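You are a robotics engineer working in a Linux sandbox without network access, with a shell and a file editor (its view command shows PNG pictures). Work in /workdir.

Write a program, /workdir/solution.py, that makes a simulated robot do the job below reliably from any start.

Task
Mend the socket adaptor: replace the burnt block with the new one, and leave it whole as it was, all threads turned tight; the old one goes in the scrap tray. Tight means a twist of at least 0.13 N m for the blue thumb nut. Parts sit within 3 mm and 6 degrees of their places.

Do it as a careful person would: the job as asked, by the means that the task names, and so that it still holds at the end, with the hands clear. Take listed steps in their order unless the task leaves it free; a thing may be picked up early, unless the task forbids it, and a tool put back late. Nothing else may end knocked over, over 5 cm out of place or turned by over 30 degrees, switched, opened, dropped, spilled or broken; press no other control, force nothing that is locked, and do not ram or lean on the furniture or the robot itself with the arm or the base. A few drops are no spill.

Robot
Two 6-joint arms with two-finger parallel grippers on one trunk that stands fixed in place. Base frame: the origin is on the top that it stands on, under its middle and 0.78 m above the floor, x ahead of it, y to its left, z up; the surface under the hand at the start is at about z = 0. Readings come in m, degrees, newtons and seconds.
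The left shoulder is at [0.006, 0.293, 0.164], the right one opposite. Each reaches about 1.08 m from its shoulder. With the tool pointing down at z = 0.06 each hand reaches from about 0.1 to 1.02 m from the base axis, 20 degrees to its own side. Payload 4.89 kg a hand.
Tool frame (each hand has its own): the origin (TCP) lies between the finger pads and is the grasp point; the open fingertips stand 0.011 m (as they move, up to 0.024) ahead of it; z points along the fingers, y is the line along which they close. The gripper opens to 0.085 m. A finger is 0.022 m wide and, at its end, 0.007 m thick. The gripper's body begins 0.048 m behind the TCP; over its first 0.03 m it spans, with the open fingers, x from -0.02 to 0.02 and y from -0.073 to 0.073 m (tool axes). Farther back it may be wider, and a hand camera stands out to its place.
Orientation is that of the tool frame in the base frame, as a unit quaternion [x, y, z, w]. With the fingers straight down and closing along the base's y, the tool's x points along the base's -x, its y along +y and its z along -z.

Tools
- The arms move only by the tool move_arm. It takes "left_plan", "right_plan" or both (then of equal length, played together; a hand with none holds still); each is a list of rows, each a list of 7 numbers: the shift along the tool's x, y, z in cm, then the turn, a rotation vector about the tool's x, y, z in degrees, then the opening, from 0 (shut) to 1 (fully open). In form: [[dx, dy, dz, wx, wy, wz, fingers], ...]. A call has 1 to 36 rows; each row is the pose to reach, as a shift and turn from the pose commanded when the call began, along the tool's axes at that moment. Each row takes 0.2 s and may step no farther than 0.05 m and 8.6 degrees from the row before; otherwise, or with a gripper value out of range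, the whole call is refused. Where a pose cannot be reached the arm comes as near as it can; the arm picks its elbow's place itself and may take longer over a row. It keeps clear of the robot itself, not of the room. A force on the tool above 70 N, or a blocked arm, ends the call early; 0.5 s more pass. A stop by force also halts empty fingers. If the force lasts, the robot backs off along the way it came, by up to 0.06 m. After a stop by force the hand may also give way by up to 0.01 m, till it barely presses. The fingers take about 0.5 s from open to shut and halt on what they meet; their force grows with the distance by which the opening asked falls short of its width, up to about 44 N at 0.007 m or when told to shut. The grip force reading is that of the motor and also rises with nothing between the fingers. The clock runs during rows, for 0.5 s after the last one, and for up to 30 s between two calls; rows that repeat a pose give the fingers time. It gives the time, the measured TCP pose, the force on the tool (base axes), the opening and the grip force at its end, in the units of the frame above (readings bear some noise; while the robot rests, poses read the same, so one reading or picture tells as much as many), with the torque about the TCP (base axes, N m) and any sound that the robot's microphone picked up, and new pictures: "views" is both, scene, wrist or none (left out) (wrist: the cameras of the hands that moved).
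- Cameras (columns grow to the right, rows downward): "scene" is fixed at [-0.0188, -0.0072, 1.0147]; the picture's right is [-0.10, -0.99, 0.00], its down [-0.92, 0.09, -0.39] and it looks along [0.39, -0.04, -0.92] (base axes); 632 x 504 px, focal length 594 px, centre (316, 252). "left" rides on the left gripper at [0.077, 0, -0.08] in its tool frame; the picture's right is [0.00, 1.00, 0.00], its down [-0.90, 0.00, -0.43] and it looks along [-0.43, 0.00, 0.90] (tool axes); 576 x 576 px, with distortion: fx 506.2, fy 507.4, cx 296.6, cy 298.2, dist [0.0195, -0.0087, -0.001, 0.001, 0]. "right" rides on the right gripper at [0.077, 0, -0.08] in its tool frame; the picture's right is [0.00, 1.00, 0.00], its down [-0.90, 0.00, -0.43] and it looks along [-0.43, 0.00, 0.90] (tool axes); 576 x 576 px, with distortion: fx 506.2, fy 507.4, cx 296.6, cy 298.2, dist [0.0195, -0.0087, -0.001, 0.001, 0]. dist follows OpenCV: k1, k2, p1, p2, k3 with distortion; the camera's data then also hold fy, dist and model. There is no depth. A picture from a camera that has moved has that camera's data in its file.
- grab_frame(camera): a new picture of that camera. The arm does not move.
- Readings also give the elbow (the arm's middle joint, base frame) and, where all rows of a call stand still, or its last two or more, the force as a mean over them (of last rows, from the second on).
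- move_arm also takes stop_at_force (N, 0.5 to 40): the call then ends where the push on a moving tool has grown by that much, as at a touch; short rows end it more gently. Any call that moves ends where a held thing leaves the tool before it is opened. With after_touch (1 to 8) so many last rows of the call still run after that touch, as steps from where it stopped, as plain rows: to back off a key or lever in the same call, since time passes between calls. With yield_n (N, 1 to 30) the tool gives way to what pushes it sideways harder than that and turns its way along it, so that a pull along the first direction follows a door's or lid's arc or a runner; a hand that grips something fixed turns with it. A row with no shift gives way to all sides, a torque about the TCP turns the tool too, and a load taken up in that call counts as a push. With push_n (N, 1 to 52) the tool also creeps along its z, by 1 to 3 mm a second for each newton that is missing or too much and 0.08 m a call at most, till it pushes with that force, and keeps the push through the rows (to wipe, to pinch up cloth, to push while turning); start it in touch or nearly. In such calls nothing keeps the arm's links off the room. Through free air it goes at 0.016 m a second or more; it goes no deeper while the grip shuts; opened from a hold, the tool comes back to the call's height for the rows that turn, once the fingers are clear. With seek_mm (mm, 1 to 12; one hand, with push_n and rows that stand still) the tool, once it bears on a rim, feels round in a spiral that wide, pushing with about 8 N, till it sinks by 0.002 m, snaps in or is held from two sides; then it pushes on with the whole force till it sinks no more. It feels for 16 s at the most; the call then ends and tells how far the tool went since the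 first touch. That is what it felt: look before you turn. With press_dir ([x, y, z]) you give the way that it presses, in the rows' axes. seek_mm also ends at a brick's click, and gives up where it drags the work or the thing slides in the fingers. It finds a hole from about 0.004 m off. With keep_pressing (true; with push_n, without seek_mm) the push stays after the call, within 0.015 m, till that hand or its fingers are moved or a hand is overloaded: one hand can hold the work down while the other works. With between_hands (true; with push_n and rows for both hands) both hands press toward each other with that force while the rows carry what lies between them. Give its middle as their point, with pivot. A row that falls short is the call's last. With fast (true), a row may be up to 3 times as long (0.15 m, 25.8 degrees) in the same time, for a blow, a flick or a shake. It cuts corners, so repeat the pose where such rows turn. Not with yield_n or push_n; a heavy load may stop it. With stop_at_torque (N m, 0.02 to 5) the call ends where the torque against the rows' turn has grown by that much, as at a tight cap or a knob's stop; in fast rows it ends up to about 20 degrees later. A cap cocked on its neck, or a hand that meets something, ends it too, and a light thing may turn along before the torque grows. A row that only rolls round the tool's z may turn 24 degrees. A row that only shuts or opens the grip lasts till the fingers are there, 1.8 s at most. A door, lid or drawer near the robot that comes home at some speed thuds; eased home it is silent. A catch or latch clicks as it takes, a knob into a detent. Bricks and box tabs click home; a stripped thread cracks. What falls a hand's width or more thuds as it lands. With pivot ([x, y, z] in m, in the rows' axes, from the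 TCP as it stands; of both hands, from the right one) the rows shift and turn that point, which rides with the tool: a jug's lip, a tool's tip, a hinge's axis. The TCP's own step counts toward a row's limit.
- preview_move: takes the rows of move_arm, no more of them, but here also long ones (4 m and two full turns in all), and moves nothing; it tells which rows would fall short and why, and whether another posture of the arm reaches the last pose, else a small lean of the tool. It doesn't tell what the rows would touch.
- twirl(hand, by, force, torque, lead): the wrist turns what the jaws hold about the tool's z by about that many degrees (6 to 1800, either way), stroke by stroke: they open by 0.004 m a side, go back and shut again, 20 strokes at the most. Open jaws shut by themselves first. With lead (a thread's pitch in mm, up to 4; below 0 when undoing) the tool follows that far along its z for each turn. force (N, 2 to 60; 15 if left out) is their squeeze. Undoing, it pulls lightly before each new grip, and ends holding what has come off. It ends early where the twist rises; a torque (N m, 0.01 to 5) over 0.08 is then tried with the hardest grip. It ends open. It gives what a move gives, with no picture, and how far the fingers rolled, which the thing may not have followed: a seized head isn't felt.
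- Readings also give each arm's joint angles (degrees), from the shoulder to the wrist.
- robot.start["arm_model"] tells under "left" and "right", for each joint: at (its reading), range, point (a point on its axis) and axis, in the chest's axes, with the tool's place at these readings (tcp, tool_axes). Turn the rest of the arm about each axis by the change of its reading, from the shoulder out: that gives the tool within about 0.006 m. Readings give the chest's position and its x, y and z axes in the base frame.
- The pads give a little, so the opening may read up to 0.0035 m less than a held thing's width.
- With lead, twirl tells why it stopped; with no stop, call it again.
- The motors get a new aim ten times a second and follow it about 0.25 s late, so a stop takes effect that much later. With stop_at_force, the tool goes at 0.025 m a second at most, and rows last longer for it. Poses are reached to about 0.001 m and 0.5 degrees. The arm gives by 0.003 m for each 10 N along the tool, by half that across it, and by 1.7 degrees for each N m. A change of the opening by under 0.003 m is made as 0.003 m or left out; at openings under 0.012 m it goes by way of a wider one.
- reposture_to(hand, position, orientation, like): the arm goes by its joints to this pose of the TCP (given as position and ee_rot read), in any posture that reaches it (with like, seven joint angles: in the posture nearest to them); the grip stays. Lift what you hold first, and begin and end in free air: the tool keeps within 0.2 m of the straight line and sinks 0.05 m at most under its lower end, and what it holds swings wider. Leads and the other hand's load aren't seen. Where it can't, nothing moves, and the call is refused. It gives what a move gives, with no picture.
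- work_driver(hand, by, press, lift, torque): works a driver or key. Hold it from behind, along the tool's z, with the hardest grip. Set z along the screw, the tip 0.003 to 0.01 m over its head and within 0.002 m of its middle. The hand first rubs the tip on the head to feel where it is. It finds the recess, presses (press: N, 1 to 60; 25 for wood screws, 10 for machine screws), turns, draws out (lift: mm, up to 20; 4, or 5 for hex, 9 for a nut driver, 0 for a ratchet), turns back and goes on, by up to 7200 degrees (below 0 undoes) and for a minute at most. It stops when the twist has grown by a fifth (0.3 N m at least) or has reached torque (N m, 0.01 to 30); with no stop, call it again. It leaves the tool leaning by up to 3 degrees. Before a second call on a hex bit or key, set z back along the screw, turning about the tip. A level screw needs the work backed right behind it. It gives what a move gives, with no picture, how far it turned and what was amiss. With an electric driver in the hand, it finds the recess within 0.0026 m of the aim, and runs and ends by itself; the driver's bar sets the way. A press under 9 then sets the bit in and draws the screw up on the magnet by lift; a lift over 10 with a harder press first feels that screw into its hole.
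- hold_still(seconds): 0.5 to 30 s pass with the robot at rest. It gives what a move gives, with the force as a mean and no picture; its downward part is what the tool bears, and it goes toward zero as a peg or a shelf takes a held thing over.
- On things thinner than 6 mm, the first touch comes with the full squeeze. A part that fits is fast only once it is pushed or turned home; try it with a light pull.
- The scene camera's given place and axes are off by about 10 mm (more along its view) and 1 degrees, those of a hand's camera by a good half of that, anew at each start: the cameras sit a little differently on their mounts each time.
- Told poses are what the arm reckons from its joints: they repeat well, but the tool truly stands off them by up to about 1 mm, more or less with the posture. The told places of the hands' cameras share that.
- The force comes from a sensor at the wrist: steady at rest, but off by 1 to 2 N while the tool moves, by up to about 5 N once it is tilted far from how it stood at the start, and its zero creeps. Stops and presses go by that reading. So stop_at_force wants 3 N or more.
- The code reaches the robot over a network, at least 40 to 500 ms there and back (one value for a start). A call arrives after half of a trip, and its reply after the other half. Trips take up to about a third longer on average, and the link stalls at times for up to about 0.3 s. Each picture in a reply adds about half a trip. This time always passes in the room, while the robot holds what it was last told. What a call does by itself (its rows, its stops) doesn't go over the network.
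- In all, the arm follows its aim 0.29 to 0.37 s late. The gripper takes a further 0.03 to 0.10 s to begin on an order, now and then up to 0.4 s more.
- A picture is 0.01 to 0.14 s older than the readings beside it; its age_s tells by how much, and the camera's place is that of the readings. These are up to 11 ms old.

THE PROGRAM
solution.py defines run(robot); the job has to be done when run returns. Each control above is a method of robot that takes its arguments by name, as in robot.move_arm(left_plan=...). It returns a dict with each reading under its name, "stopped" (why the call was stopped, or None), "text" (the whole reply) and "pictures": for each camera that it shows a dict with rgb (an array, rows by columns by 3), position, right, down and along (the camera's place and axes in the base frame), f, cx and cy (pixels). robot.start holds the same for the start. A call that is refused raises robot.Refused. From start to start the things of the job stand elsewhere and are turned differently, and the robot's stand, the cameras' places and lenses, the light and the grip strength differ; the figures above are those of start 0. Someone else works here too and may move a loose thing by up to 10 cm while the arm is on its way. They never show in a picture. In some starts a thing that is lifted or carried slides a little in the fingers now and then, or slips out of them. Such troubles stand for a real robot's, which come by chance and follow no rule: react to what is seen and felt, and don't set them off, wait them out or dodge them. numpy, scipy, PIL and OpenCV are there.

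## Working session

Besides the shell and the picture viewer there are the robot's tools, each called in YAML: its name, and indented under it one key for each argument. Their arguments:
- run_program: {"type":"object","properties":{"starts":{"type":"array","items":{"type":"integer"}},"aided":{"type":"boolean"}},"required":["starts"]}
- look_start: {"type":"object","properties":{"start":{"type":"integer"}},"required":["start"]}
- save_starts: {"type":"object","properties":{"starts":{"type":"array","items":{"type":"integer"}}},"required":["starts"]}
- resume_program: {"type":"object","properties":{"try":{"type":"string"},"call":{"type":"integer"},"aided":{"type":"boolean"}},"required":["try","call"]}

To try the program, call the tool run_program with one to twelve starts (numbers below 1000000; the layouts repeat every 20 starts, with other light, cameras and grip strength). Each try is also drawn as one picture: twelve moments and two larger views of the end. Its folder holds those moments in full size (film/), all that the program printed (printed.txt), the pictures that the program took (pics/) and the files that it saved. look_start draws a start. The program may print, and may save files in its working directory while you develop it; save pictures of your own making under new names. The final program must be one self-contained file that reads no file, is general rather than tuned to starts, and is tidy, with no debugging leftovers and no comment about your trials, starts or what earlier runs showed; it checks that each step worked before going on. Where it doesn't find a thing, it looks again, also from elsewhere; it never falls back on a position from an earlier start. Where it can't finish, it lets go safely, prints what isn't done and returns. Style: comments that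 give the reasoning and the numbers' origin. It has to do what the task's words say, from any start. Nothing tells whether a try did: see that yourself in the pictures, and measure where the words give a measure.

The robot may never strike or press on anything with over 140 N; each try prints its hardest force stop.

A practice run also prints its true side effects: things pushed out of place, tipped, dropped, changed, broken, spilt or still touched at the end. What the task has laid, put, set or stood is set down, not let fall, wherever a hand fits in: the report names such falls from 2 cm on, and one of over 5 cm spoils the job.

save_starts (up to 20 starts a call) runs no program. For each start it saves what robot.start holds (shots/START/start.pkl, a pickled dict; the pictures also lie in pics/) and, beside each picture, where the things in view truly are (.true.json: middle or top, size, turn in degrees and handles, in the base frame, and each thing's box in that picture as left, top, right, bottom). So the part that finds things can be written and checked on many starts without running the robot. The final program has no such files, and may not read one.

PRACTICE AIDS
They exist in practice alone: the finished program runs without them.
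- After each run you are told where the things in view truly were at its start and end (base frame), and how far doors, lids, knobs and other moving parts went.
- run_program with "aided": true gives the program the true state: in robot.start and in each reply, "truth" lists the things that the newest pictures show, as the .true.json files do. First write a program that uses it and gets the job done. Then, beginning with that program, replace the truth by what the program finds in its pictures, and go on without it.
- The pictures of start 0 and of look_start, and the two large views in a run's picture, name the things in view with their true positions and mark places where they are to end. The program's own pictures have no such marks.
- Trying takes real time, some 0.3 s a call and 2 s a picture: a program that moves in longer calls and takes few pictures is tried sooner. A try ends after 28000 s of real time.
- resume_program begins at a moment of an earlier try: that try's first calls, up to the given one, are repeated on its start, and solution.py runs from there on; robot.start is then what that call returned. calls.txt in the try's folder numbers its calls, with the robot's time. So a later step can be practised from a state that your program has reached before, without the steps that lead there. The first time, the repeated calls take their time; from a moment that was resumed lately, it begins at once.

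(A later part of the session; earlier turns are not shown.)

View /tmp/m0.png

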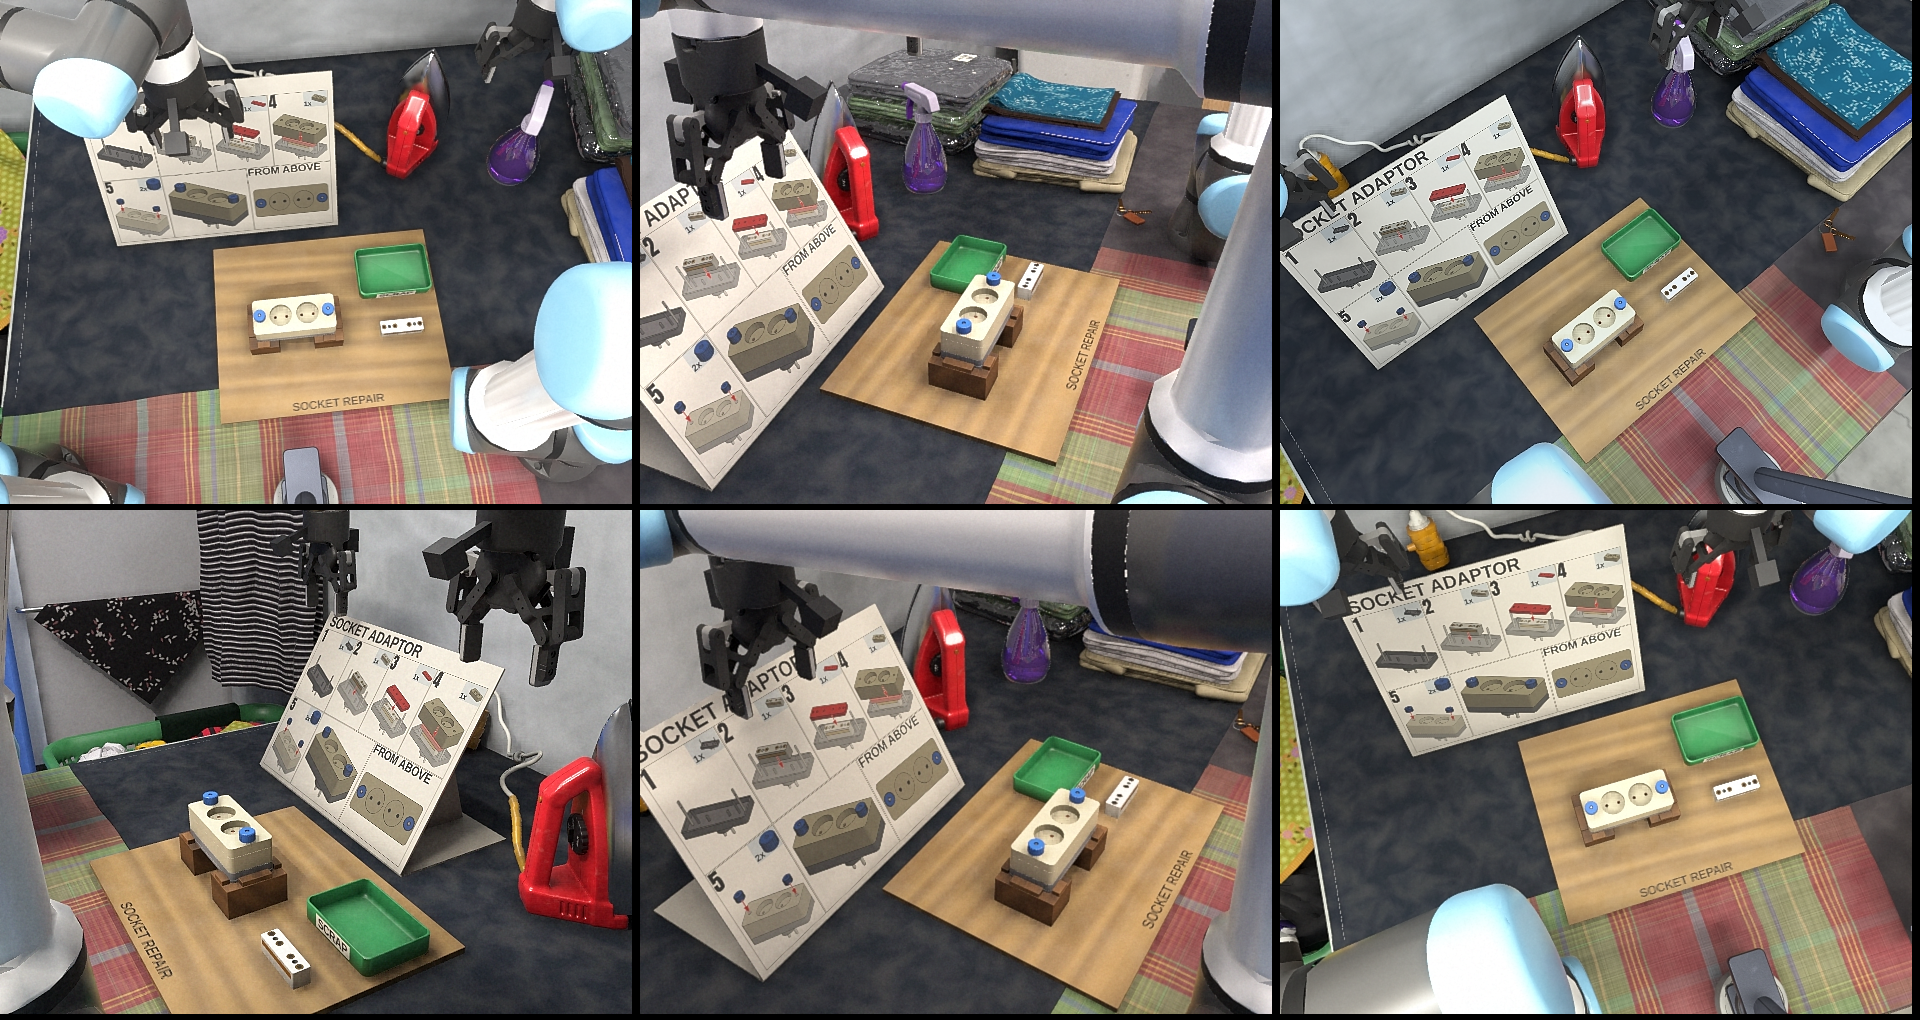

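View /tmp/m6.png

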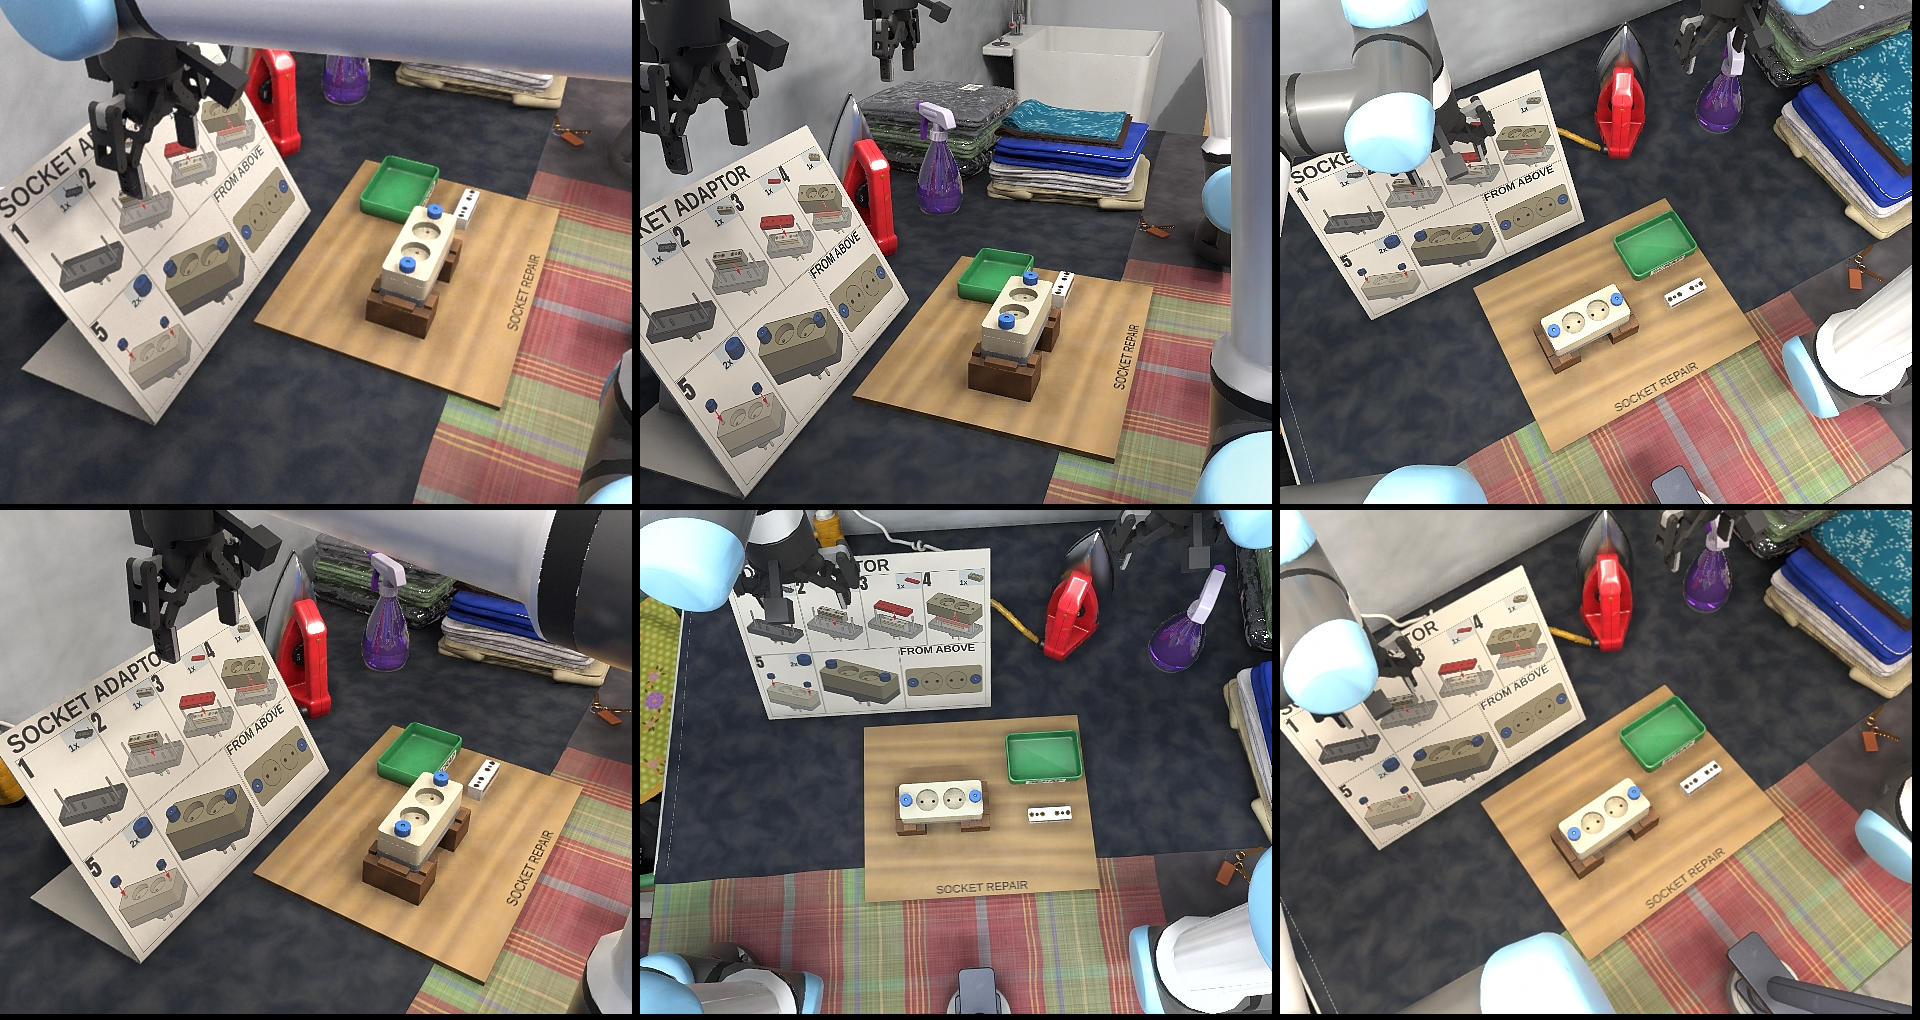

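```bash
mkdir -p /workdir/dev && cd /workdir && cat > dev/lib0.py <<'EOF'
import numpy as np, cv2, pickle, json
from scipy.spatial.transform import Rotation as Rot

def down(yaw, lean=0.0):
    """tool down; yaw 0 = fingers close along base y, camera on the robot's side"""
    return Rot.from_euler('z', yaw, degrees=True) * Rot.from_quat([0,1,0,0]) * Rot.from_euler('y', lean, degrees=True)

class Arm:
    def __init__(s, robot, hand):
        s.robot, s.hand = robot, hand
        s.take(robot.start); s.open = min(1.0, s.width/0.085)
        s.n=0
    def take(s, r):
        s.r = r
        s.p = np.array(r[s.hand+'_position'], float)
        s.R = Rot.from_quat(r[s.hand+'_ee_rot'])
        s.width = r[s.hand+'_grip_width']
        s.F = np.array(r[s.hand+'_wrist_force']); s.M=np.array(r[s.hand+'_moment'])
        return r
    def log(s, tag=''):
        r=s.r; h=s.hand
        print(tag, 't',r['clock'], 'p',np.round(s.p,4), 'rv',np.round((s.R*down(0).inv()).as_rotvec(degrees=True),1),'F',s.F,'M',s.M,'w',s.width,'g',r[h+'_grasp_force'],'j',r[h+'_joint angles'],'stop',r['stopped'])
    def go(s, p=None, R=None, op=None, step=0.04, rstep=8.0, hold=0, **kw):
        p = s.p if p is None else np.array(p,float)
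        R = s.R if R is None else R
        if op is not None: s.open = op
        while True:
            d = s.R.inv().apply(p - s.p); w = (s.R.inv()*R).as_rotvec(degrees=True)
            n = int(max(1, np.ceil(np.linalg.norm(d)/step), np.ceil(np.linalg.norm(w)/rstep)))
            m = min(n, 36-hold)
            rows = [[*(d*100*k/n), *(w*k/n), s.open] for k in range(1, m+1)]
            rows += [rows[-1]]*hold
            r = s.take(s.robot.move_arm(**{s.hand+'_plan': [[float(x) for x in q] for q in rows]}, **kw))
            if m == n or r['stopped']: return r
    def grip(s, op, **kw):
        s.open = op
        return s.take(s.robot.move_arm(**{s.hand+'_plan': [[0,0,0,0,0,0,op]]}, **kw))
    def snap(s, name, cam=None):
        r = s.robot.grab_frame(camera=cam or s.hand)
        pic = r['pictures'][cam or s.hand]
        pickle.dump({'pic':pic,'p':s.p,'q':s.R.as_quat(),'truth':r.get('truth'),'width':s.width}, open(name+'.pkl','wb'))
        cv2.imwrite(name+'.png', pic['rgb'][...,::-1])
        return pic
def truth(r, name):
    t = r['truth']
    things = t if isinstance(t,list) else t.get('things', t)
    return [x for x in things if x['name']==name]
EOF
cat > dev/e1.py <<'EOF'
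def run(robot):
    print(type(robot.start['truth']), str(robot.start['truth'])[:600])
    A = Arm(robot,'right')
    c = np.array([0.335,0.04,0.096])
    r=A.go([0.40,-0.15,0.35], down(0)); A.log(); print(r['text']); print(r.keys())
    A.go([0.33,-0.05,0.30]); A.log(); A.snap('a0')
    A.go([0.335,0.04,0.17]); A.log(); A.snap('a1')
    A.go([0.335,0.04,0.17], down(90)); A.log(); A.snap('a2')
    A.go([0.335,0.04,0.17], down(0)); A.log()
    A.go([0.335,0.04,0.17], down(-90)); A.log(); A.snap('a3')
    A.go([0.315,-0.145,0.17], down(-90)); A.log(); A.snap('a4')
    A.go([0.315,-0.145,0.08], down(-90)); A.log(); A.snap('a5')
    A.go([0.315,-0.145,0.08], down(0)); A.log(); A.snap('a6')
    A.go([0.315,-0.145,0.08], down(90)); A.log(); A.snap('a7')
    A.go([0.315,-0.145,0.25], down(90)); A.log(); A.snap('a8')
    A.go([0.315,-0.145,0.25], down(0)); A.log()
    A.go([0.47,0.05,0.30], down(0,-25)); A.log(); A.snap('a9')
    A.go([0.47,0.2,0.30], down(0,-25)); A.log(); A.snap('a10')
EOF
cat dev/lib0.py dev/e1.py > solution.py
python3 -c "
exec(open('dev/lib0.py').read())
print(down(0,-25).as_matrix(), down(90).as_matrix())"
```

```text
[[-0.90630779  0.          0.42261826]
 [ 0.          1.          0.        ]
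 [-0.42261826  0.         -0.90630779]] [[-2.22044605e-16 -1.00000000e+00  0.00000000e+00]
 [-1.00000000e+00  2.22044605e-16  0.00000000e+00]
 [-0.00000000e+00  0.00000000e+00 -1.00000000e+00]]
```

run_program:
  starts: [1]
  aided: true

```text
start 1: the program ran to its end; ended at 34 s after 25 calls; force stops 0; side effects: none; picture: runs/002_start1/film.png
truly, at the start (base frame, m): new block middle [0.315, -0.145, 0.02], turned -90.0 degrees; socket adaptor cover middle [0.335, 0.04, 0.079], turned -90.0 degrees; blue thumb nut middle [0.335, 0.096, 0.102], turned -90.0 degrees; blue thumb nut middle [0.335, -0.016, 0.102], turned -90.0 degrees; scrap tray top [0.42, -0.145, 0.013], turned -90.0 degrees; spray head middle [0.624, -0.415, 0.111], turned 152.0 degrees; leaflet middle [0.63, 0.15, 0.133], turned -90.0 degrees; heat dial middle [0.674, -0.214, 0.101], turned to 0.0 degrees (shut 0.0, open 270.0); red iron middle [0.692, -0.171, 0.129], turned 150.0 degrees; spray trigger middle [0.657, -0.433, 0.162], turned to -0.0 degrees (shut 0.0, open 20.0); scrap tray middle [0.42, -0.145, 0.023], turned -90.0 degrees; purple spray bottle middle [0.621, -0.414, 0.081], turned 152.0 degrees; socket adaptor base middle [0.335, 0.04, 0.06], turned -90.0 degrees; socket repair board middle [0.345, -0.02, 0.028], turned -90.0 degrees
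truly, at the end (base frame, m): new block middle [0.315, -0.145, 0.02], turned -90.0 degrees; socket adaptor cover middle [0.335, 0.04, 0.079], turned -90.0 degrees; blue thumb nut middle [0.335, 0.096, 0.102], turned -90.0 degrees; blue thumb nut middle [0.335, -0.016, 0.102], turned -90.0 degrees; scrap tray top [0.42, -0.145, 0.013], turned -90.0 degrees; leaflet middle [0.63, 0.15, 0.133], turned -90.0 degrees; socket adaptor base middle [0.335, 0.04, 0.06], turned -90.0 degrees; socket repair board middle [0.345, -0.02, 0.028], turned -90.0 degrees; scrap tray middle [0.42, -0.145, 0.023], turned -90.0 degrees
truly, parts that move: heat dial turns from 0 (shut) to 270 (open) degrees: 0 at the start, 0 to 0 on the way, 0 at the end; spray trigger turns from 0 (shut) to 20 (open) degrees: -0 at the start, -0 to -0 on the way, -0 at the end; left brass key turns from -60 (shut) to 60 (open) degrees: -60 at the start, -60 to -60 on the way, -60 at the end; right brass key turns from -60 (shut) to 60 (open) degrees: -60 at the start, -60 to -60 on the way, -60 at the end
grip_width', 'left_grasp_force', 'left_joint angles', 'left_elbow', 'right_position', 'right_ee_rot', 'right_wrist_force', 'right_moment', 'right_grip_width', 'right_grasp_force', 'right_joint angles', 'right_elbow', "right joints allow a turn about the tool's z of", 'chest position', 'chest axes', 'truth', 'pictures'])
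 t 3.1 p [ 0.3296 -0.0495  0.3007] rv [-0.1 -0.1  0. ] F [0.  0.  0.1] M [ 0.    0.   -0.01] w 0.0851 g 0.0 j [37.0, -6.9, 0.0, 103.2, 96.3, 90.1, 37.0] stop None
 t 4.8 p [0.3351 0.0402 0.1695] rv [-0.2  0.1  0. ] F [-0.3 -0.2 -0.4] M [ 0.04 -0.07 -0.02] w 0.0851 g 0.0 j [44.7, 9.1, 0.0, 106.9, 115.8, 90.1, 44.7] stop None
 t 8.1 p [0.3351 0.0401 0.1699] rv [ 0.1 -0.3 90. ] F [-0.1 -0.3  0. ] M [ 0.05 -0.04  0.  ] w 0.0851 g 0.0 j [44.6, 8.9, 0.0, 107.1, 116.3, 89.9, -45.3] stop None
 t 11.4 p [0.3344 0.0399 0.1709] rv [ 0.3 -0.1  0. ] F [ 0.   0.1 -0.2] M [-0.04 -0.01 -0.02] w 0.0851 g 0.2 j [44.6, 8.8, 0.0, 107.2, 116.2, 89.9, 44.6] stop None
 t 14.6 p [0.3351 0.0401 0.1698] rv [ -0.1  -0.3 -90.2] F [-0.5  0.   0. ] M [-0.02 -0.08 -0.01] w 0.0851 g 0.2 j [44.7, 9.1, 0.0, 106.8, 115.9, 90.2, 134.8] stop None
 t 16.4 p [ 0.3156 -0.1447  0.1699] rv [  0.1  -0.1 -90. ] F [-0.3 -0.1  0. ] M [ 0.01 -0.05  0.  ] w 0.0851 g 0.1 j [26.3, -14.4, 0.0, 129.1, 114.8, 90.1, 116.2] stop None
 t 17.9 p [ 0.3147 -0.1459  0.0808] rv [ -0.3   0.4 -90. ] F [-0.2 -0.2  0.1] M [ 0.03 -0.05 -0.01] w 0.0851 g 0.1 j [26.0, -5.3, 0.0, 137.7, 132.1, 89.8, 115.9] stop None
 t 21.2 p [ 0.3156 -0.145   0.08  ] rv [-0.2  0.1  0.2] F [-0.2 -0.2 -0.3] M [ 0.02 -0.05 -0.02] w 0.0851 g 0.1 j [26.3, -5.0, 0.0, 137.5, 132.3, 90.1, 26.1] stop None
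 t 24.5 p [ 0.3144 -0.1448  0.0796] rv [-0.3  0.1 89.8] F [-0.6 -0.4 -0.3] M [ 0.06 -0.11 -0.03] w 0.0851 g 0.0 j [26.5, -5.1, 0.0, 137.8, 132.8, 90.2, -63.3] stop None
 t 26.4 p [ 0.3145 -0.1455  0.2499] rv [ 0.3 -0.4 90.2] F [-0.7 -0.1 -0.5] M [ 0.   -0.12 -0.02] w 0.0851 g 0.0 j [26.0, -18.8, 0.0, 119.8, 101.3, 89.7, -64.2] stop None
 t 29.7 p [ 0.3153 -0.1456  0.25  ] rv [-0.1 -0.1  0. ] F [-0.4 -0.1 -0.3] M [ 0.02 -0.07  0.01] w 0.0851 g 0.1 j [26.2, -18.5, 0.0, 119.5, 101.1, 90.1, 26.2] stop None
 t 31.8 p [0.4695 0.0505 0.3   ] rv [ -0.2 -25.   -0.3] F [-0.9 -0.1  0.1] M [-0.02 -0.11  0.  ] w 0.0851 g 0.1 j [43.1, 9.7, 0.0, 94.4, 122.7, 107.0, 40.6] stop None
 t 33.5 p [0.4694 0.1932 0.3004] rv [  0.  -25.1   0.1] F [-1.2  0.4 -0.2] M [-0.08 -0.15 -0.01] w 0.0851 g 0.0 j [52.2, 26.3, 0.0, 71.5, 113.8, 109.6, 49.2] stop None
```

```bash
cd /workdir; ls runs/002_start1 runs/002_start1/*/; head -c 3500 runs/002_start1/printed.txt; cat runs/002_start1/calls.txt | head; python3 -c "
from PIL import Image
import glob
def sheet(names,out,cols=3):
    ims=[Image.open(n) for n in names]
    w,h=ims[0].size
    W=Image.new('RGB',(w*cols,h*((len(ims)+cols-1)//cols)))
    for j,im in enumerate(ims): W.paste(im,((j%cols)*w,(j//cols)*h))
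    W.save(out)
sheet([f'runs/002_start1/a{i}.png' for i in range(6)],'/tmp/s0.png')
sheet([f'runs/002_start1/a{i}.png' for i in range(6,11)],'/tmp/s1.png')
"
```

```text
runs/002_start1:
a0.pkl
a0.png
a1.pkl
a1.png
a10.pkl
a10.png
a2.pkl
a2.png
a3.pkl
a3.png
a4.pkl
a4.png
a5.pkl
a5.png
a6.pkl
a6.png
a7.pkl
a7.png
a8.pkl
a8.png
a9.pkl
a9.png
calls.txt
film
film.png
pics
printed.txt
solution.py

runs/002_start1/film/:
00_0s.png
01_8s.png
02_8s.png
03_15s.png
04_15s.png
05_21s.png
06_21s.png
07_26s.png
08_26s.png
09_32s.png
10_32s.png
11_34s.png

runs/002_start1/pics/:
000_left.json
000_left.png
000_right.json
000_right.png
000_scene.json
000_scene.png
003_right.json
003_right.png
005_right.json
005_right.png
008_right.json
008_right.png
012_right.json
012_right.png
014_right.json
014_right.png
016_right.json
016_right.png
019_right.json
019_right.png
021_right.json
021_right.png
024_right.json
024_right.png
028_right.json
028_right.png
030_right.json
030_right.png
<class 'list'> [{'name': 'new block', 'centre': [0.315, -0.145, 0.02], 'size': [0.074, 0.022, 0.022], 'yaw': -90.0, 'tilt': 0, 'foot_top_z': [0.009, 0.031]}, {'name': 'socket adaptor cover', 'centre': [0.335, 0.04, 0.079], 'size': [0.135, 0.058, 0.033], 'yaw': -90.0, 'tilt': 0, 'foot_top_z': [0.063, 0.096]}, {'name': 'blue thumb nut', 'centre': [0.335, 0.096, 0.102], 'size': [0.019, 0.019, 0.012], 'yaw': -90.0, 'tilt': 0, 'foot_top_z': [0.096, 0.108]}, {'name': 'blue thumb nut', 'centre': [0.335, -0.016, 0.102], 'size': [0.019, 0.019, 0.012], 'yaw': -90.0, 'tilt': 0, 'foot_top_z': [0.096, 0.108]}, {'name': '
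 t 1.6 p [ 0.3999 -0.1497  0.3498] rv [-0.1 -0.1  0. ] F [-0.2 -0.1  0.1] M [ 0.01 -0.02 -0.01] w 0.0851 g 0.0 j [20.6, -10.7, 0.0, 99.2, 88.6, 90.1, 20.6] stop None
clock: 1.6
left_position: [0.5037, 0.2469, 0.3377]
left_ee_rot: [0.0, 1.0, 0.0, 0.0]
left_wrist_force: [0.3, 0.0, -0.3]
left_moment: [0.01, 0.05, 0.0]
left_grip_width: 0.0851
left_grasp_force: 0.0
left_joint angles: [4.9, -4.7, 0.0, 95.8, 91.2, 90.0, 4.9]
left_elbow: [0.0249, 0.4159, 0.5878]
right_position: [0.3999, -0.1497, 0.3498]
right_ee_rot: [0.0, 1.0, -0.001, 0.001]
right_wrist_force: [-0.2, -0.1, 0.1]
right_moment: [0.01, -0.02, -0.01]
right_grip_width: 0.0851
right_grasp_force: 0.0
right_joint angles: [20.6, -10.7, 0.0, 99.2, 88.6, 90.1, 20.6]
right_elbow: [-0.0161, -0.4411, 0.582]
right joints allow a turn about the tool's z of: [150.0, -190.0]
chest position: [-0.0, -0.0, 0.1641]
chest axes: [[1.0, 0.0, 0.0], [0.0, 1.0, 0.0], [0.0, 0.0, 1.0]]
dict_keys(['stopped', 'text', 'clock', 'left_position', 'left_ee_rot', 'left_wrist_force', 'left_moment', 'left_grip_width', 'left_grasp_force', 'left_joint angles', 'left_elbow', 'right_position', 'right_ee_rot', 'right_wrist_force', 'right_moment', 'right_grip_width', 'right_grasp_force', 'right_joint angles', 'right_elbow', "right joints allow a turn about the tool's z of", 'chest position', 'chest axes', 'truth', 'pictures'])
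 t 3.1 p [ 0.3296 -0.0495  0.3007] rv [-0.1 -0.1  0. ] F [0.  0.  0.1] M [ 0.    0.   -0.01] w 0.0851 g 0.0 j [37.0, -6.9, 0.0, 103.2, 96.3, 90.1, 37.0] stop None
 t 4.8 p [0.3351 0.0402 0.1695] rv [-0.2  0.1  0. ] F [-0.3 -0.2 -0.4] M [ 0.04 -0.07 -0.02] w 0.0851 g 0.0 j [44.7, 9.1, 0.0, 106.9, 115.8, 90.1, 44.7] stop None
 t 8.1 p [0.3351 0.0401 0.1699] rv [ 0.1 -0.3 90. ] F [-0.1 -0.3  0. ] M [ 0.05 -0.04  0.  ] w 0.0851 g 0.0 j [44.6, 8.9, 0.0, 107.1, 116.3, 89.9, -45.3] stop None
 t 11.4 p [0.3344 0.0399 0.1709] rv [ 0.3 -0.1  0. ] F [ 0.   0.1 -0.2] M [-0.04 -0.01 -0.02] w 0.0851 g 0.2 j [44.6, 8.8, 0.0, 107.2, 116.2, 89.9, 44.6] stop None
 t 14.6 p [0.3351 0.0401 0.1698] rv [ -0.1  -0.3 -90.2] F [-0.5  0.   0. ] M [-0.02 -0.08 -0.01] w 0.0851 g 0.2 j [44.7, 9.1, 0.0, 106.8, 115.9, 90.2, 134.8] stop None
 t 16.4 p [ 0.3156 -0.1447  0.1699] rv [  0.1  -0.1 -90. ] F [-0.3 -0.1  0. ] M [ 0.01 -0.05  0.  ] w 0.0851 g 0.1 j [26.3, -14.4, 0.0, 129.1, 114.8, 90.1, 116.2] stop None
 t 17.9 p [ 0.3147 -0.1459  0.0808] rv [ -0.3   0.4 -90. ] F [-0.2 -0.2  0.1] M [ 0.03 -0.05 -0.01] w 0.0851 g 0.1 j [26.0, -5.3, 0.0, 137.7, 132.1, 89.8, 115.9] stop None
 t 21.2 p [ 0.3156 -0.145   0.08  ] rv [-0.2  0.1  0.2] F [-0.2 -0.2 -0.3] M [ 0.02 -0.05 -0.02] w 0.0851 g 0.1 j [26.3, -5.0, 0.0, 137.5, 132.3, 90.1, 26.1] stop None
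 t 24.5 p [ 0.3144 -0.1448  0.0796] rv [-0.3  0.1 89.8] F [-0.6 -0.4 -0.3] M [ 0.06 -0.11 -0.03] w 0.0851 g 0.0 j [26.5, -5.1, 0.0, 137.8, 132.8, 90.2, -63.3] stop None
 t 26.4 p [ 0.3141 1.6 s move_arm
2 3.1 s move_arm
3 3.2 s grab_frame
4 4.8 s move_arm
5 4.9 s grab_frame
6 8.1 s move_arm
7 8.2 s grab_frame
8 11.4 s move_arm
9 14.6 s move_arm
10 14.6 s grab_frame
```

View /tmp/s0.png

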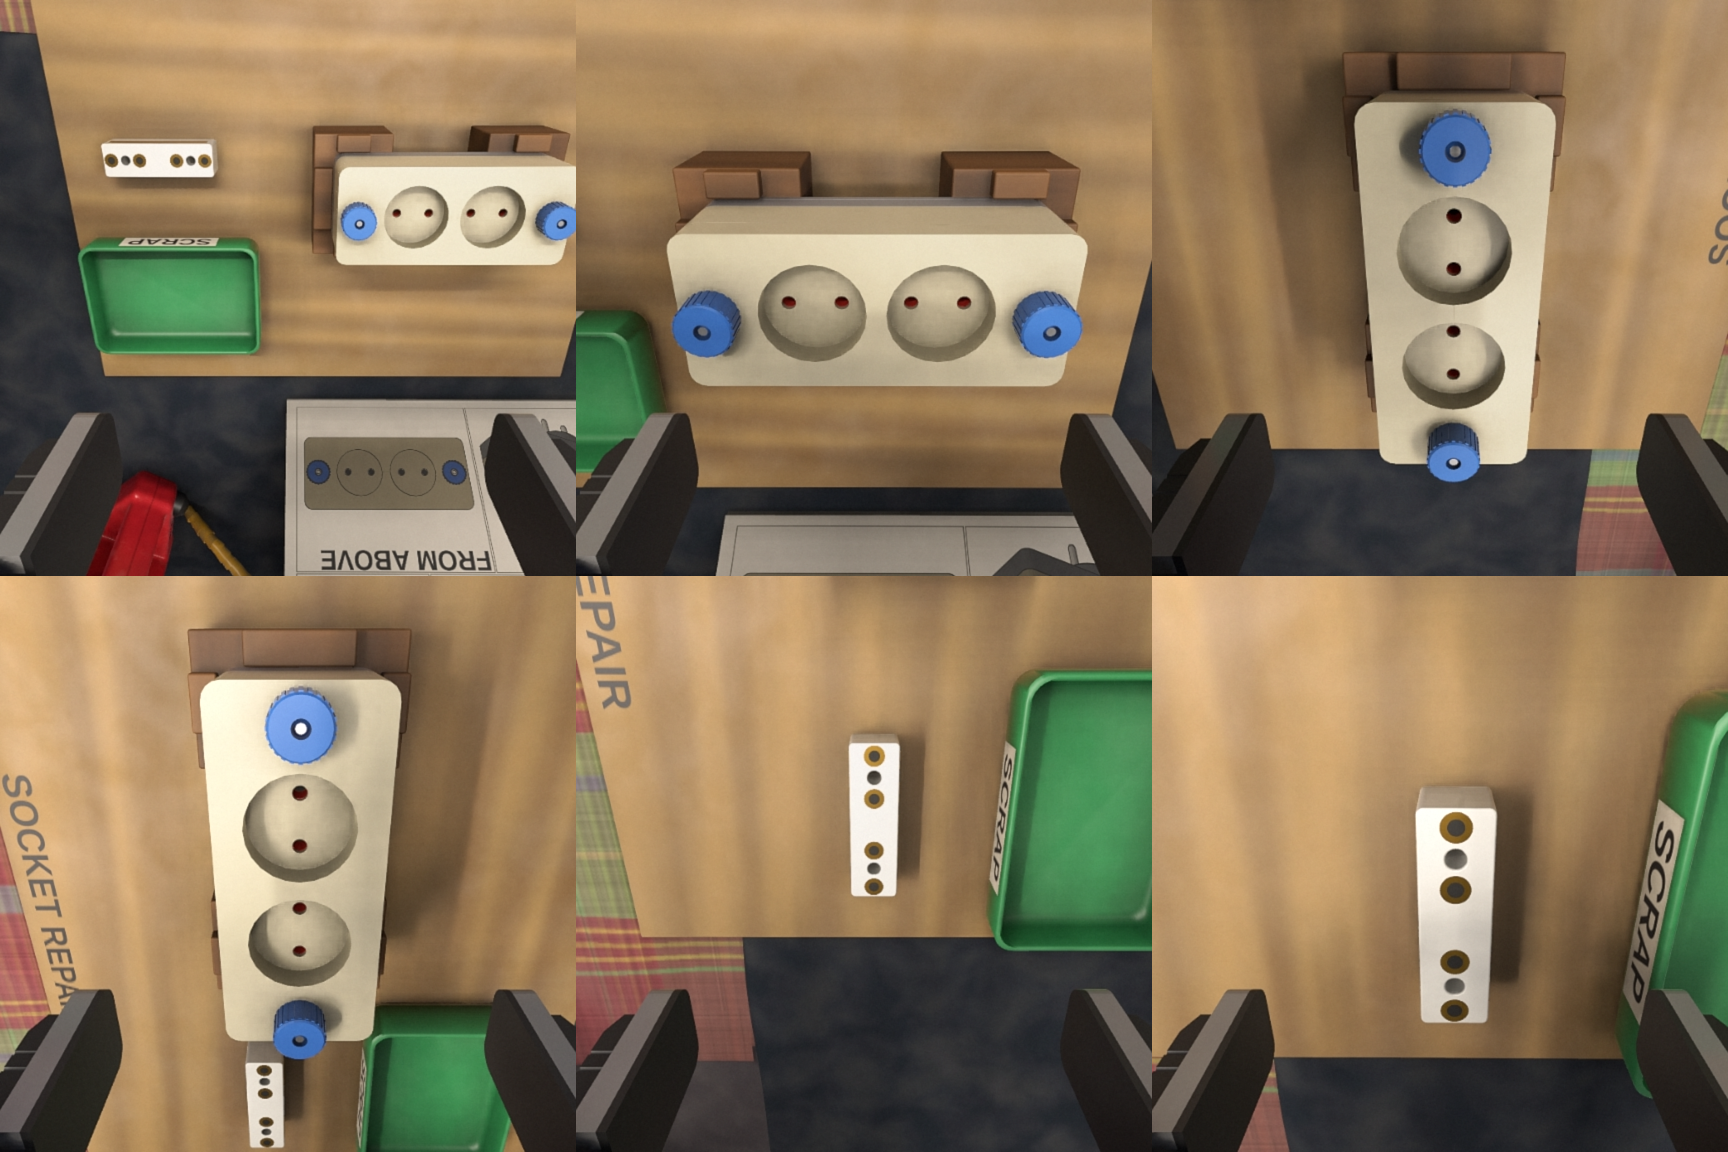

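View /tmp/s1.png

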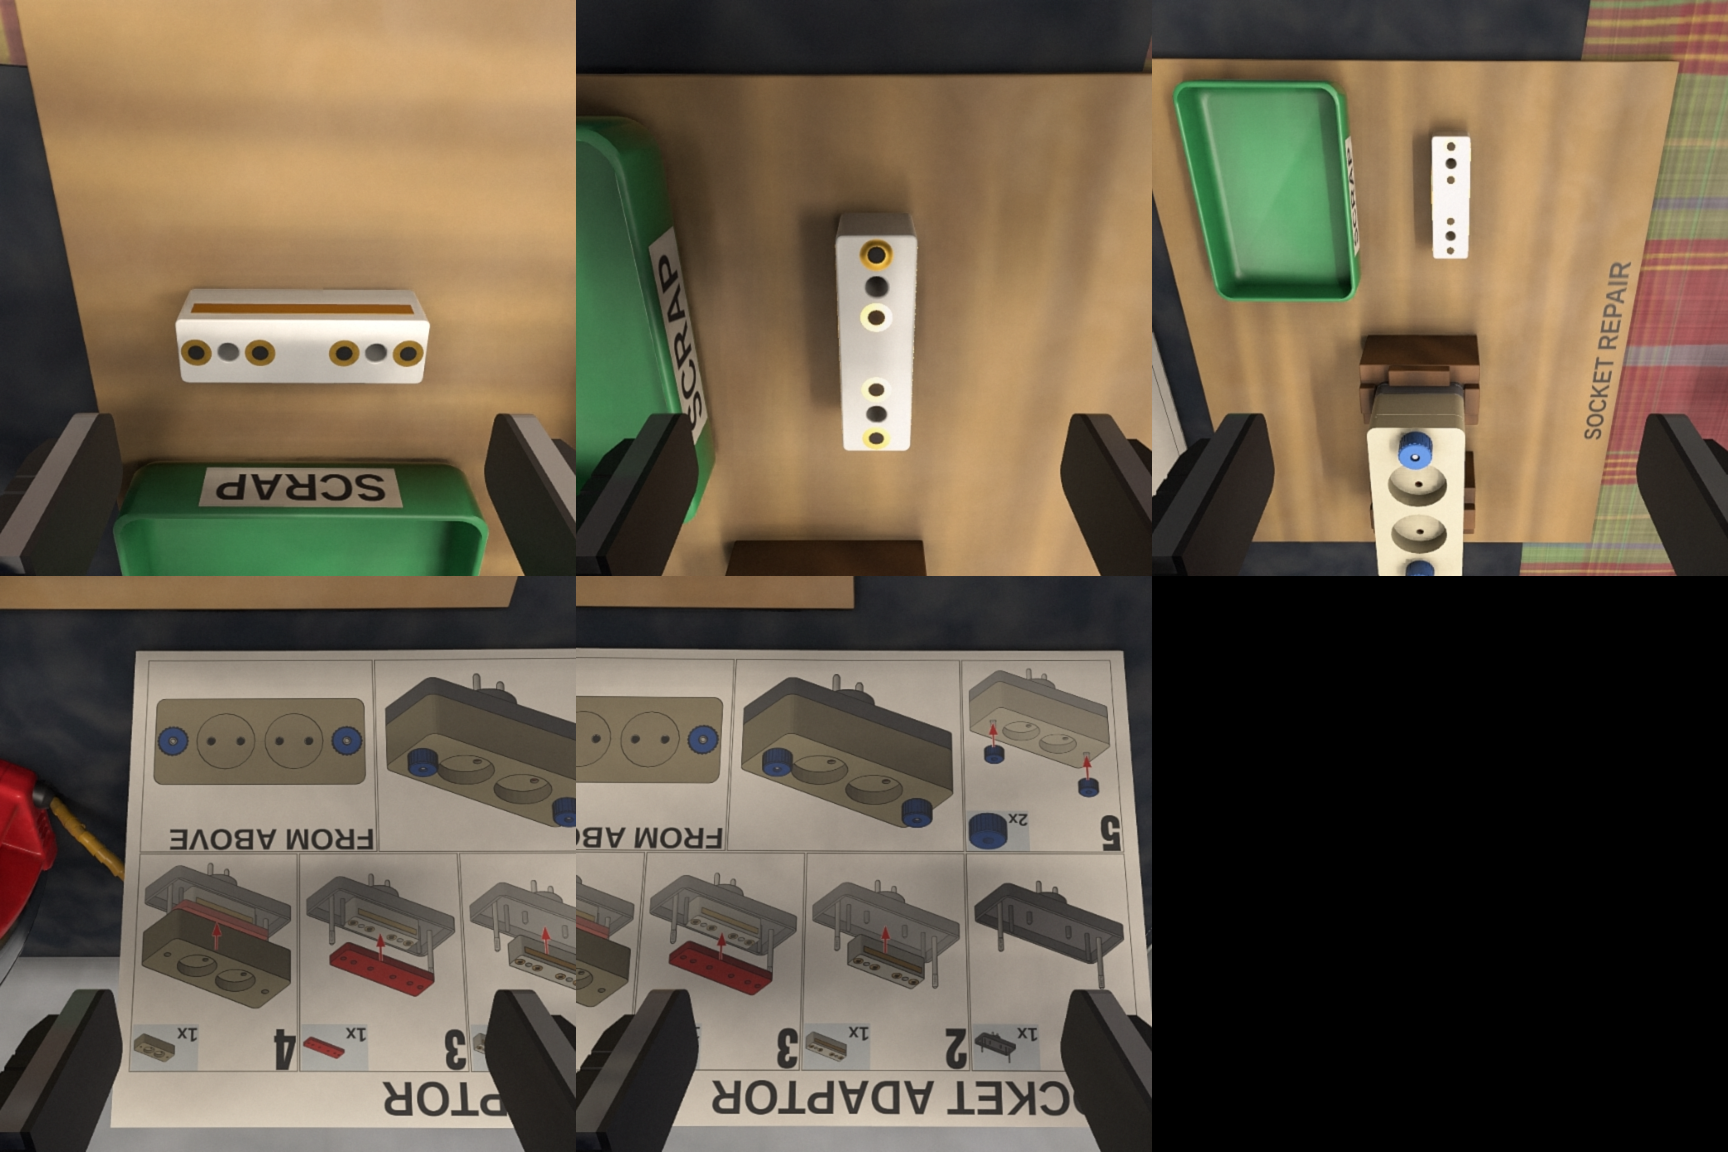

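```bash
cd /workdir && cat > dev/e2.py <<'EOF'
def show(r):
    for t in r.get('truth',[]):
        if any(k in t['name'] for k in ['block','adaptor','nut','shutter','plate']): print('    ',t)
def extra(r):
    print('   TEXT:', [l for l in r['text'].split('\n') if not l.startswith(('left_','right_','chest','clock'))], [k for k in r.keys() if not k.startswith(('left_','right_','chest','clock'))])
def run(robot):
    A = Arm(robot,'right')
    A.go([0.40,-0.15,0.35], down(0)); A.log()
    A.go([0.335,-0.016,0.17],op=0.0); A.log()
    # fingertip length: shut fingers on the cover's top between the wells
    A.go([0.335+0.02,0.04,0.13]); A.log('over')
    r=A.go([0.335+0.02,0.04,0.11],stop_at_force=4,step=0.002); A.log('touch shut'); extra(r)
    A.go([0.335,-0.016,0.15],op=0.45); A.log()
    A.go([0.335,-0.016,0.15],op=0.45); A.log(); A.snap('b0')
    A.go([0.335,-0.016,0.122]); A.log()
    A.go([0.335,-0.016,0.122]); A.log(); A.snap('b1')
    for k in range(6):
        r=A.take(robot.twirl(hand='right',by=-360,force=30,lead=-1.0)); A.log('twirl'); extra(r)
        A.snap('b2_%d'%k); show(robot.grab_frame(camera='scene'))
        if A.width<0.021: break
EOF
cat dev/lib0.py dev/e2.py > solution.py
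```

```text
(no output)
```

run_program:
  starts: [1]
  aided: true

```text
start 1: the program ran to its end; ended at 147 s after 22 calls; force stops 0; side effects: adaptor nut is still touched; picture: runs/003_start1/film.png
truly, at the start (base frame, m): new block middle [0.315, -0.145, 0.02], turned -90.0 degrees; socket adaptor cover middle [0.335, 0.04, 0.079], turned -90.0 degrees; blue thumb nut middle [0.335, 0.096, 0.102], turned -90.0 degrees; blue thumb nut middle [0.335, -0.016, 0.102], turned -90.0 degrees; scrap tray top [0.42, -0.145, 0.013], turned -90.0 degrees; spray head middle [0.624, -0.415, 0.111], turned 152.0 degrees; leaflet middle [0.63, 0.15, 0.133], turned -90.0 degrees; heat dial middle [0.674, -0.214, 0.101], turned to 0.0 degrees (shut 0.0, open 270.0); red iron middle [0.692, -0.171, 0.129], turned 150.0 degrees; spray trigger middle [0.657, -0.433, 0.162], turned to -0.0 degrees (shut 0.0, open 20.0); scrap tray middle [0.42, -0.145, 0.023], turned -90.0 degrees; purple spray bottle middle [0.621, -0.414, 0.081], turned 152.0 degrees; socket adaptor base middle [0.335, 0.04, 0.06], turned -90.0 degrees; socket repair board middle [0.345, -0.02, 0.028], turned -90.0 degrees
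truly, at the end (base frame, m): new block middle [0.315, -0.145, 0.02], turned -90.0 degrees; red guard plate middle [0.335, 0.039, 0.083], turned -90.0 degrees; socket adaptor cover middle [0.335, 0.04, 0.084], turned -89.0 degrees; blue thumb nut middle [0.334, 0.096, 0.106], turned -89.0 degrees; blue thumb nut middle [0.335, -0.016, 0.11], turned -91.0 degrees; scrap tray top [0.42, -0.145, 0.013], turned -90.0 degrees; socket adaptor base middle [0.335, 0.04, 0.064], turned -89.0 degrees; socket repair board middle [0.345, -0.02, 0.028], turned -90.0 degrees; scrap tray middle [0.42, -0.145, 0.023], turned -90.0 degrees; leaflet middle [0.63, 0.15, 0.133], turned -90.0 degrees; heat dial middle [0.674, -0.214, 0.101], turned to 0.0 degrees (shut 0.0, open 270.0); red iron middle [0.692, -0.171, 0.129], turned 150.0 degrees
truly, parts that move: heat dial turns from 0 (shut) to 270 (open) degrees: 0 at the start, 0 to 0 on the way, 0 at the end; spray trigger turns from 0 (shut) to 20 (open) degrees: -0 at the start, -0 to -0 on the way, -0 at the end
.3 p [ 0.335  -0.0163  0.1253] rv [ -0.9  -0.4 179.7] F [-0.4  0.  -0.5] M [-0.01 -0.08 -0.01] w 0.0288 g 0.1 j [39.9, 5.8, 0.0, 118.4, 124.8, 90.2, -139.8] stop None
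   TEXT: ['fingers rolled: -360.0', 'strokes: 3'] ['stopped', 'text', 'fingers rolled', 'strokes', 'truth', 'pictures']
     {'name': 'new block', 'centre': [0.315, -0.145, 0.02], 'size': [0.074, 0.022, 0.022], 'yaw': -90.0, 'tilt': 0, 'foot_top_z': [0.009, 0.031]}
     {'name': 'red guard plate', 'centre': [0.336, 0.04, 0.079], 'size': [0.098, 0.032, 0.008], 'yaw': -90.0, 'tilt': 0, 'foot_top_z': [0.075, 0.083]}
     {'name': 'socket adaptor cover', 'centre': [0.335, 0.04, 0.08], 'size': [0.135, 0.058, 0.033], 'yaw': -90.0, 'tilt': 0, 'foot_top_z': [0.063, 0.096]}
     {'name': 'blue thumb nut', 'centre': [0.335, 0.096, 0.102], 'size': [0.019, 0.019, 0.012], 'yaw': -90.0, 'tilt': 0, 'foot_top_z': [0.096, 0.108]}
     {'name': 'blue thumb nut', 'centre': [0.336, -0.016, 0.104], 'size': [0.019, 0.019, 0.012], 'yaw': -90.0, 'tilt': 0, 'foot_top_z': [0.098, 0.11]}
     {'name': 'socket adaptor base', 'centre': [0.335, 0.04, 0.06], 'size': [0.135, 0.058, 0.094], 'yaw': -90.0, 'tilt': 0, 'foot_top_z': [0.013, 0.107]}
twirl t 146.8 p [ 0.3348 -0.0157  0.131 ] rv [ -0.4   0.7 179.4] F [-0.6 -0.1 -2.2] M [-0.11 -0.06 -0.01] w 0.0189 g 44.8 j [40.1, 5.7, 0.0, 117.3, 122.8, 90.5, -139.3] stop it has come off its thread and is still held
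   TEXT: ['fingers rolled: -360.0', 'strokes: 3', 'stopped: it has come off its thread and is still held'] ['stopped', 'text', 'fingers rolled', 'strokes', 'truth', 'pictures']
     {'name': 'new block', 'centre': [0.315, -0.145, 0.02], 'size': [0.074, 0.022, 0.022], 'yaw': -90.0, 'tilt': 0, 'foot_top_z': [0.009, 0.031]}
     {'name': 'red guard plate', 'centre': [0.335, 0.039, 0.083], 'size': [0.098, 0.032, 0.008], 'yaw': -90.0, 'tilt': 1, 'foot_top_z': [0.079, 0.088]}
     {'name': 'socket adaptor cover', 'centre': [0.335, 0.04, 0.084], 'size': [0.135, 0.058, 0.033], 'yaw': -89.0, 'tilt': 1, 'foot_top_z': [0.067, 0.101]}
     {'name': 'blue thumb nut', 'centre': [0.334, 0.096, 0.106], 'size': [0.019, 0.019, 0.012], 'yaw': -89.0, 'tilt': 1, 'foot_top_z': [0.1, 0.112]}
     {'name': 'blue thumb nut', 'centre': [0.335, -0.016, 0.11], 'size': [0.019, 0.019, 0.012], 'yaw': -91.0, 'tilt': 1, 'foot_top_z': [0.104, 0.116]}
     {'name': 'socket adaptor base', 'centre': [0.335, 0.04, 0.064], 'size': [0.135, 0.058, 0.094], 'yaw': -89.0, 'tilt': 1, 'foot_top_z': [0.017, 0.112]}
```

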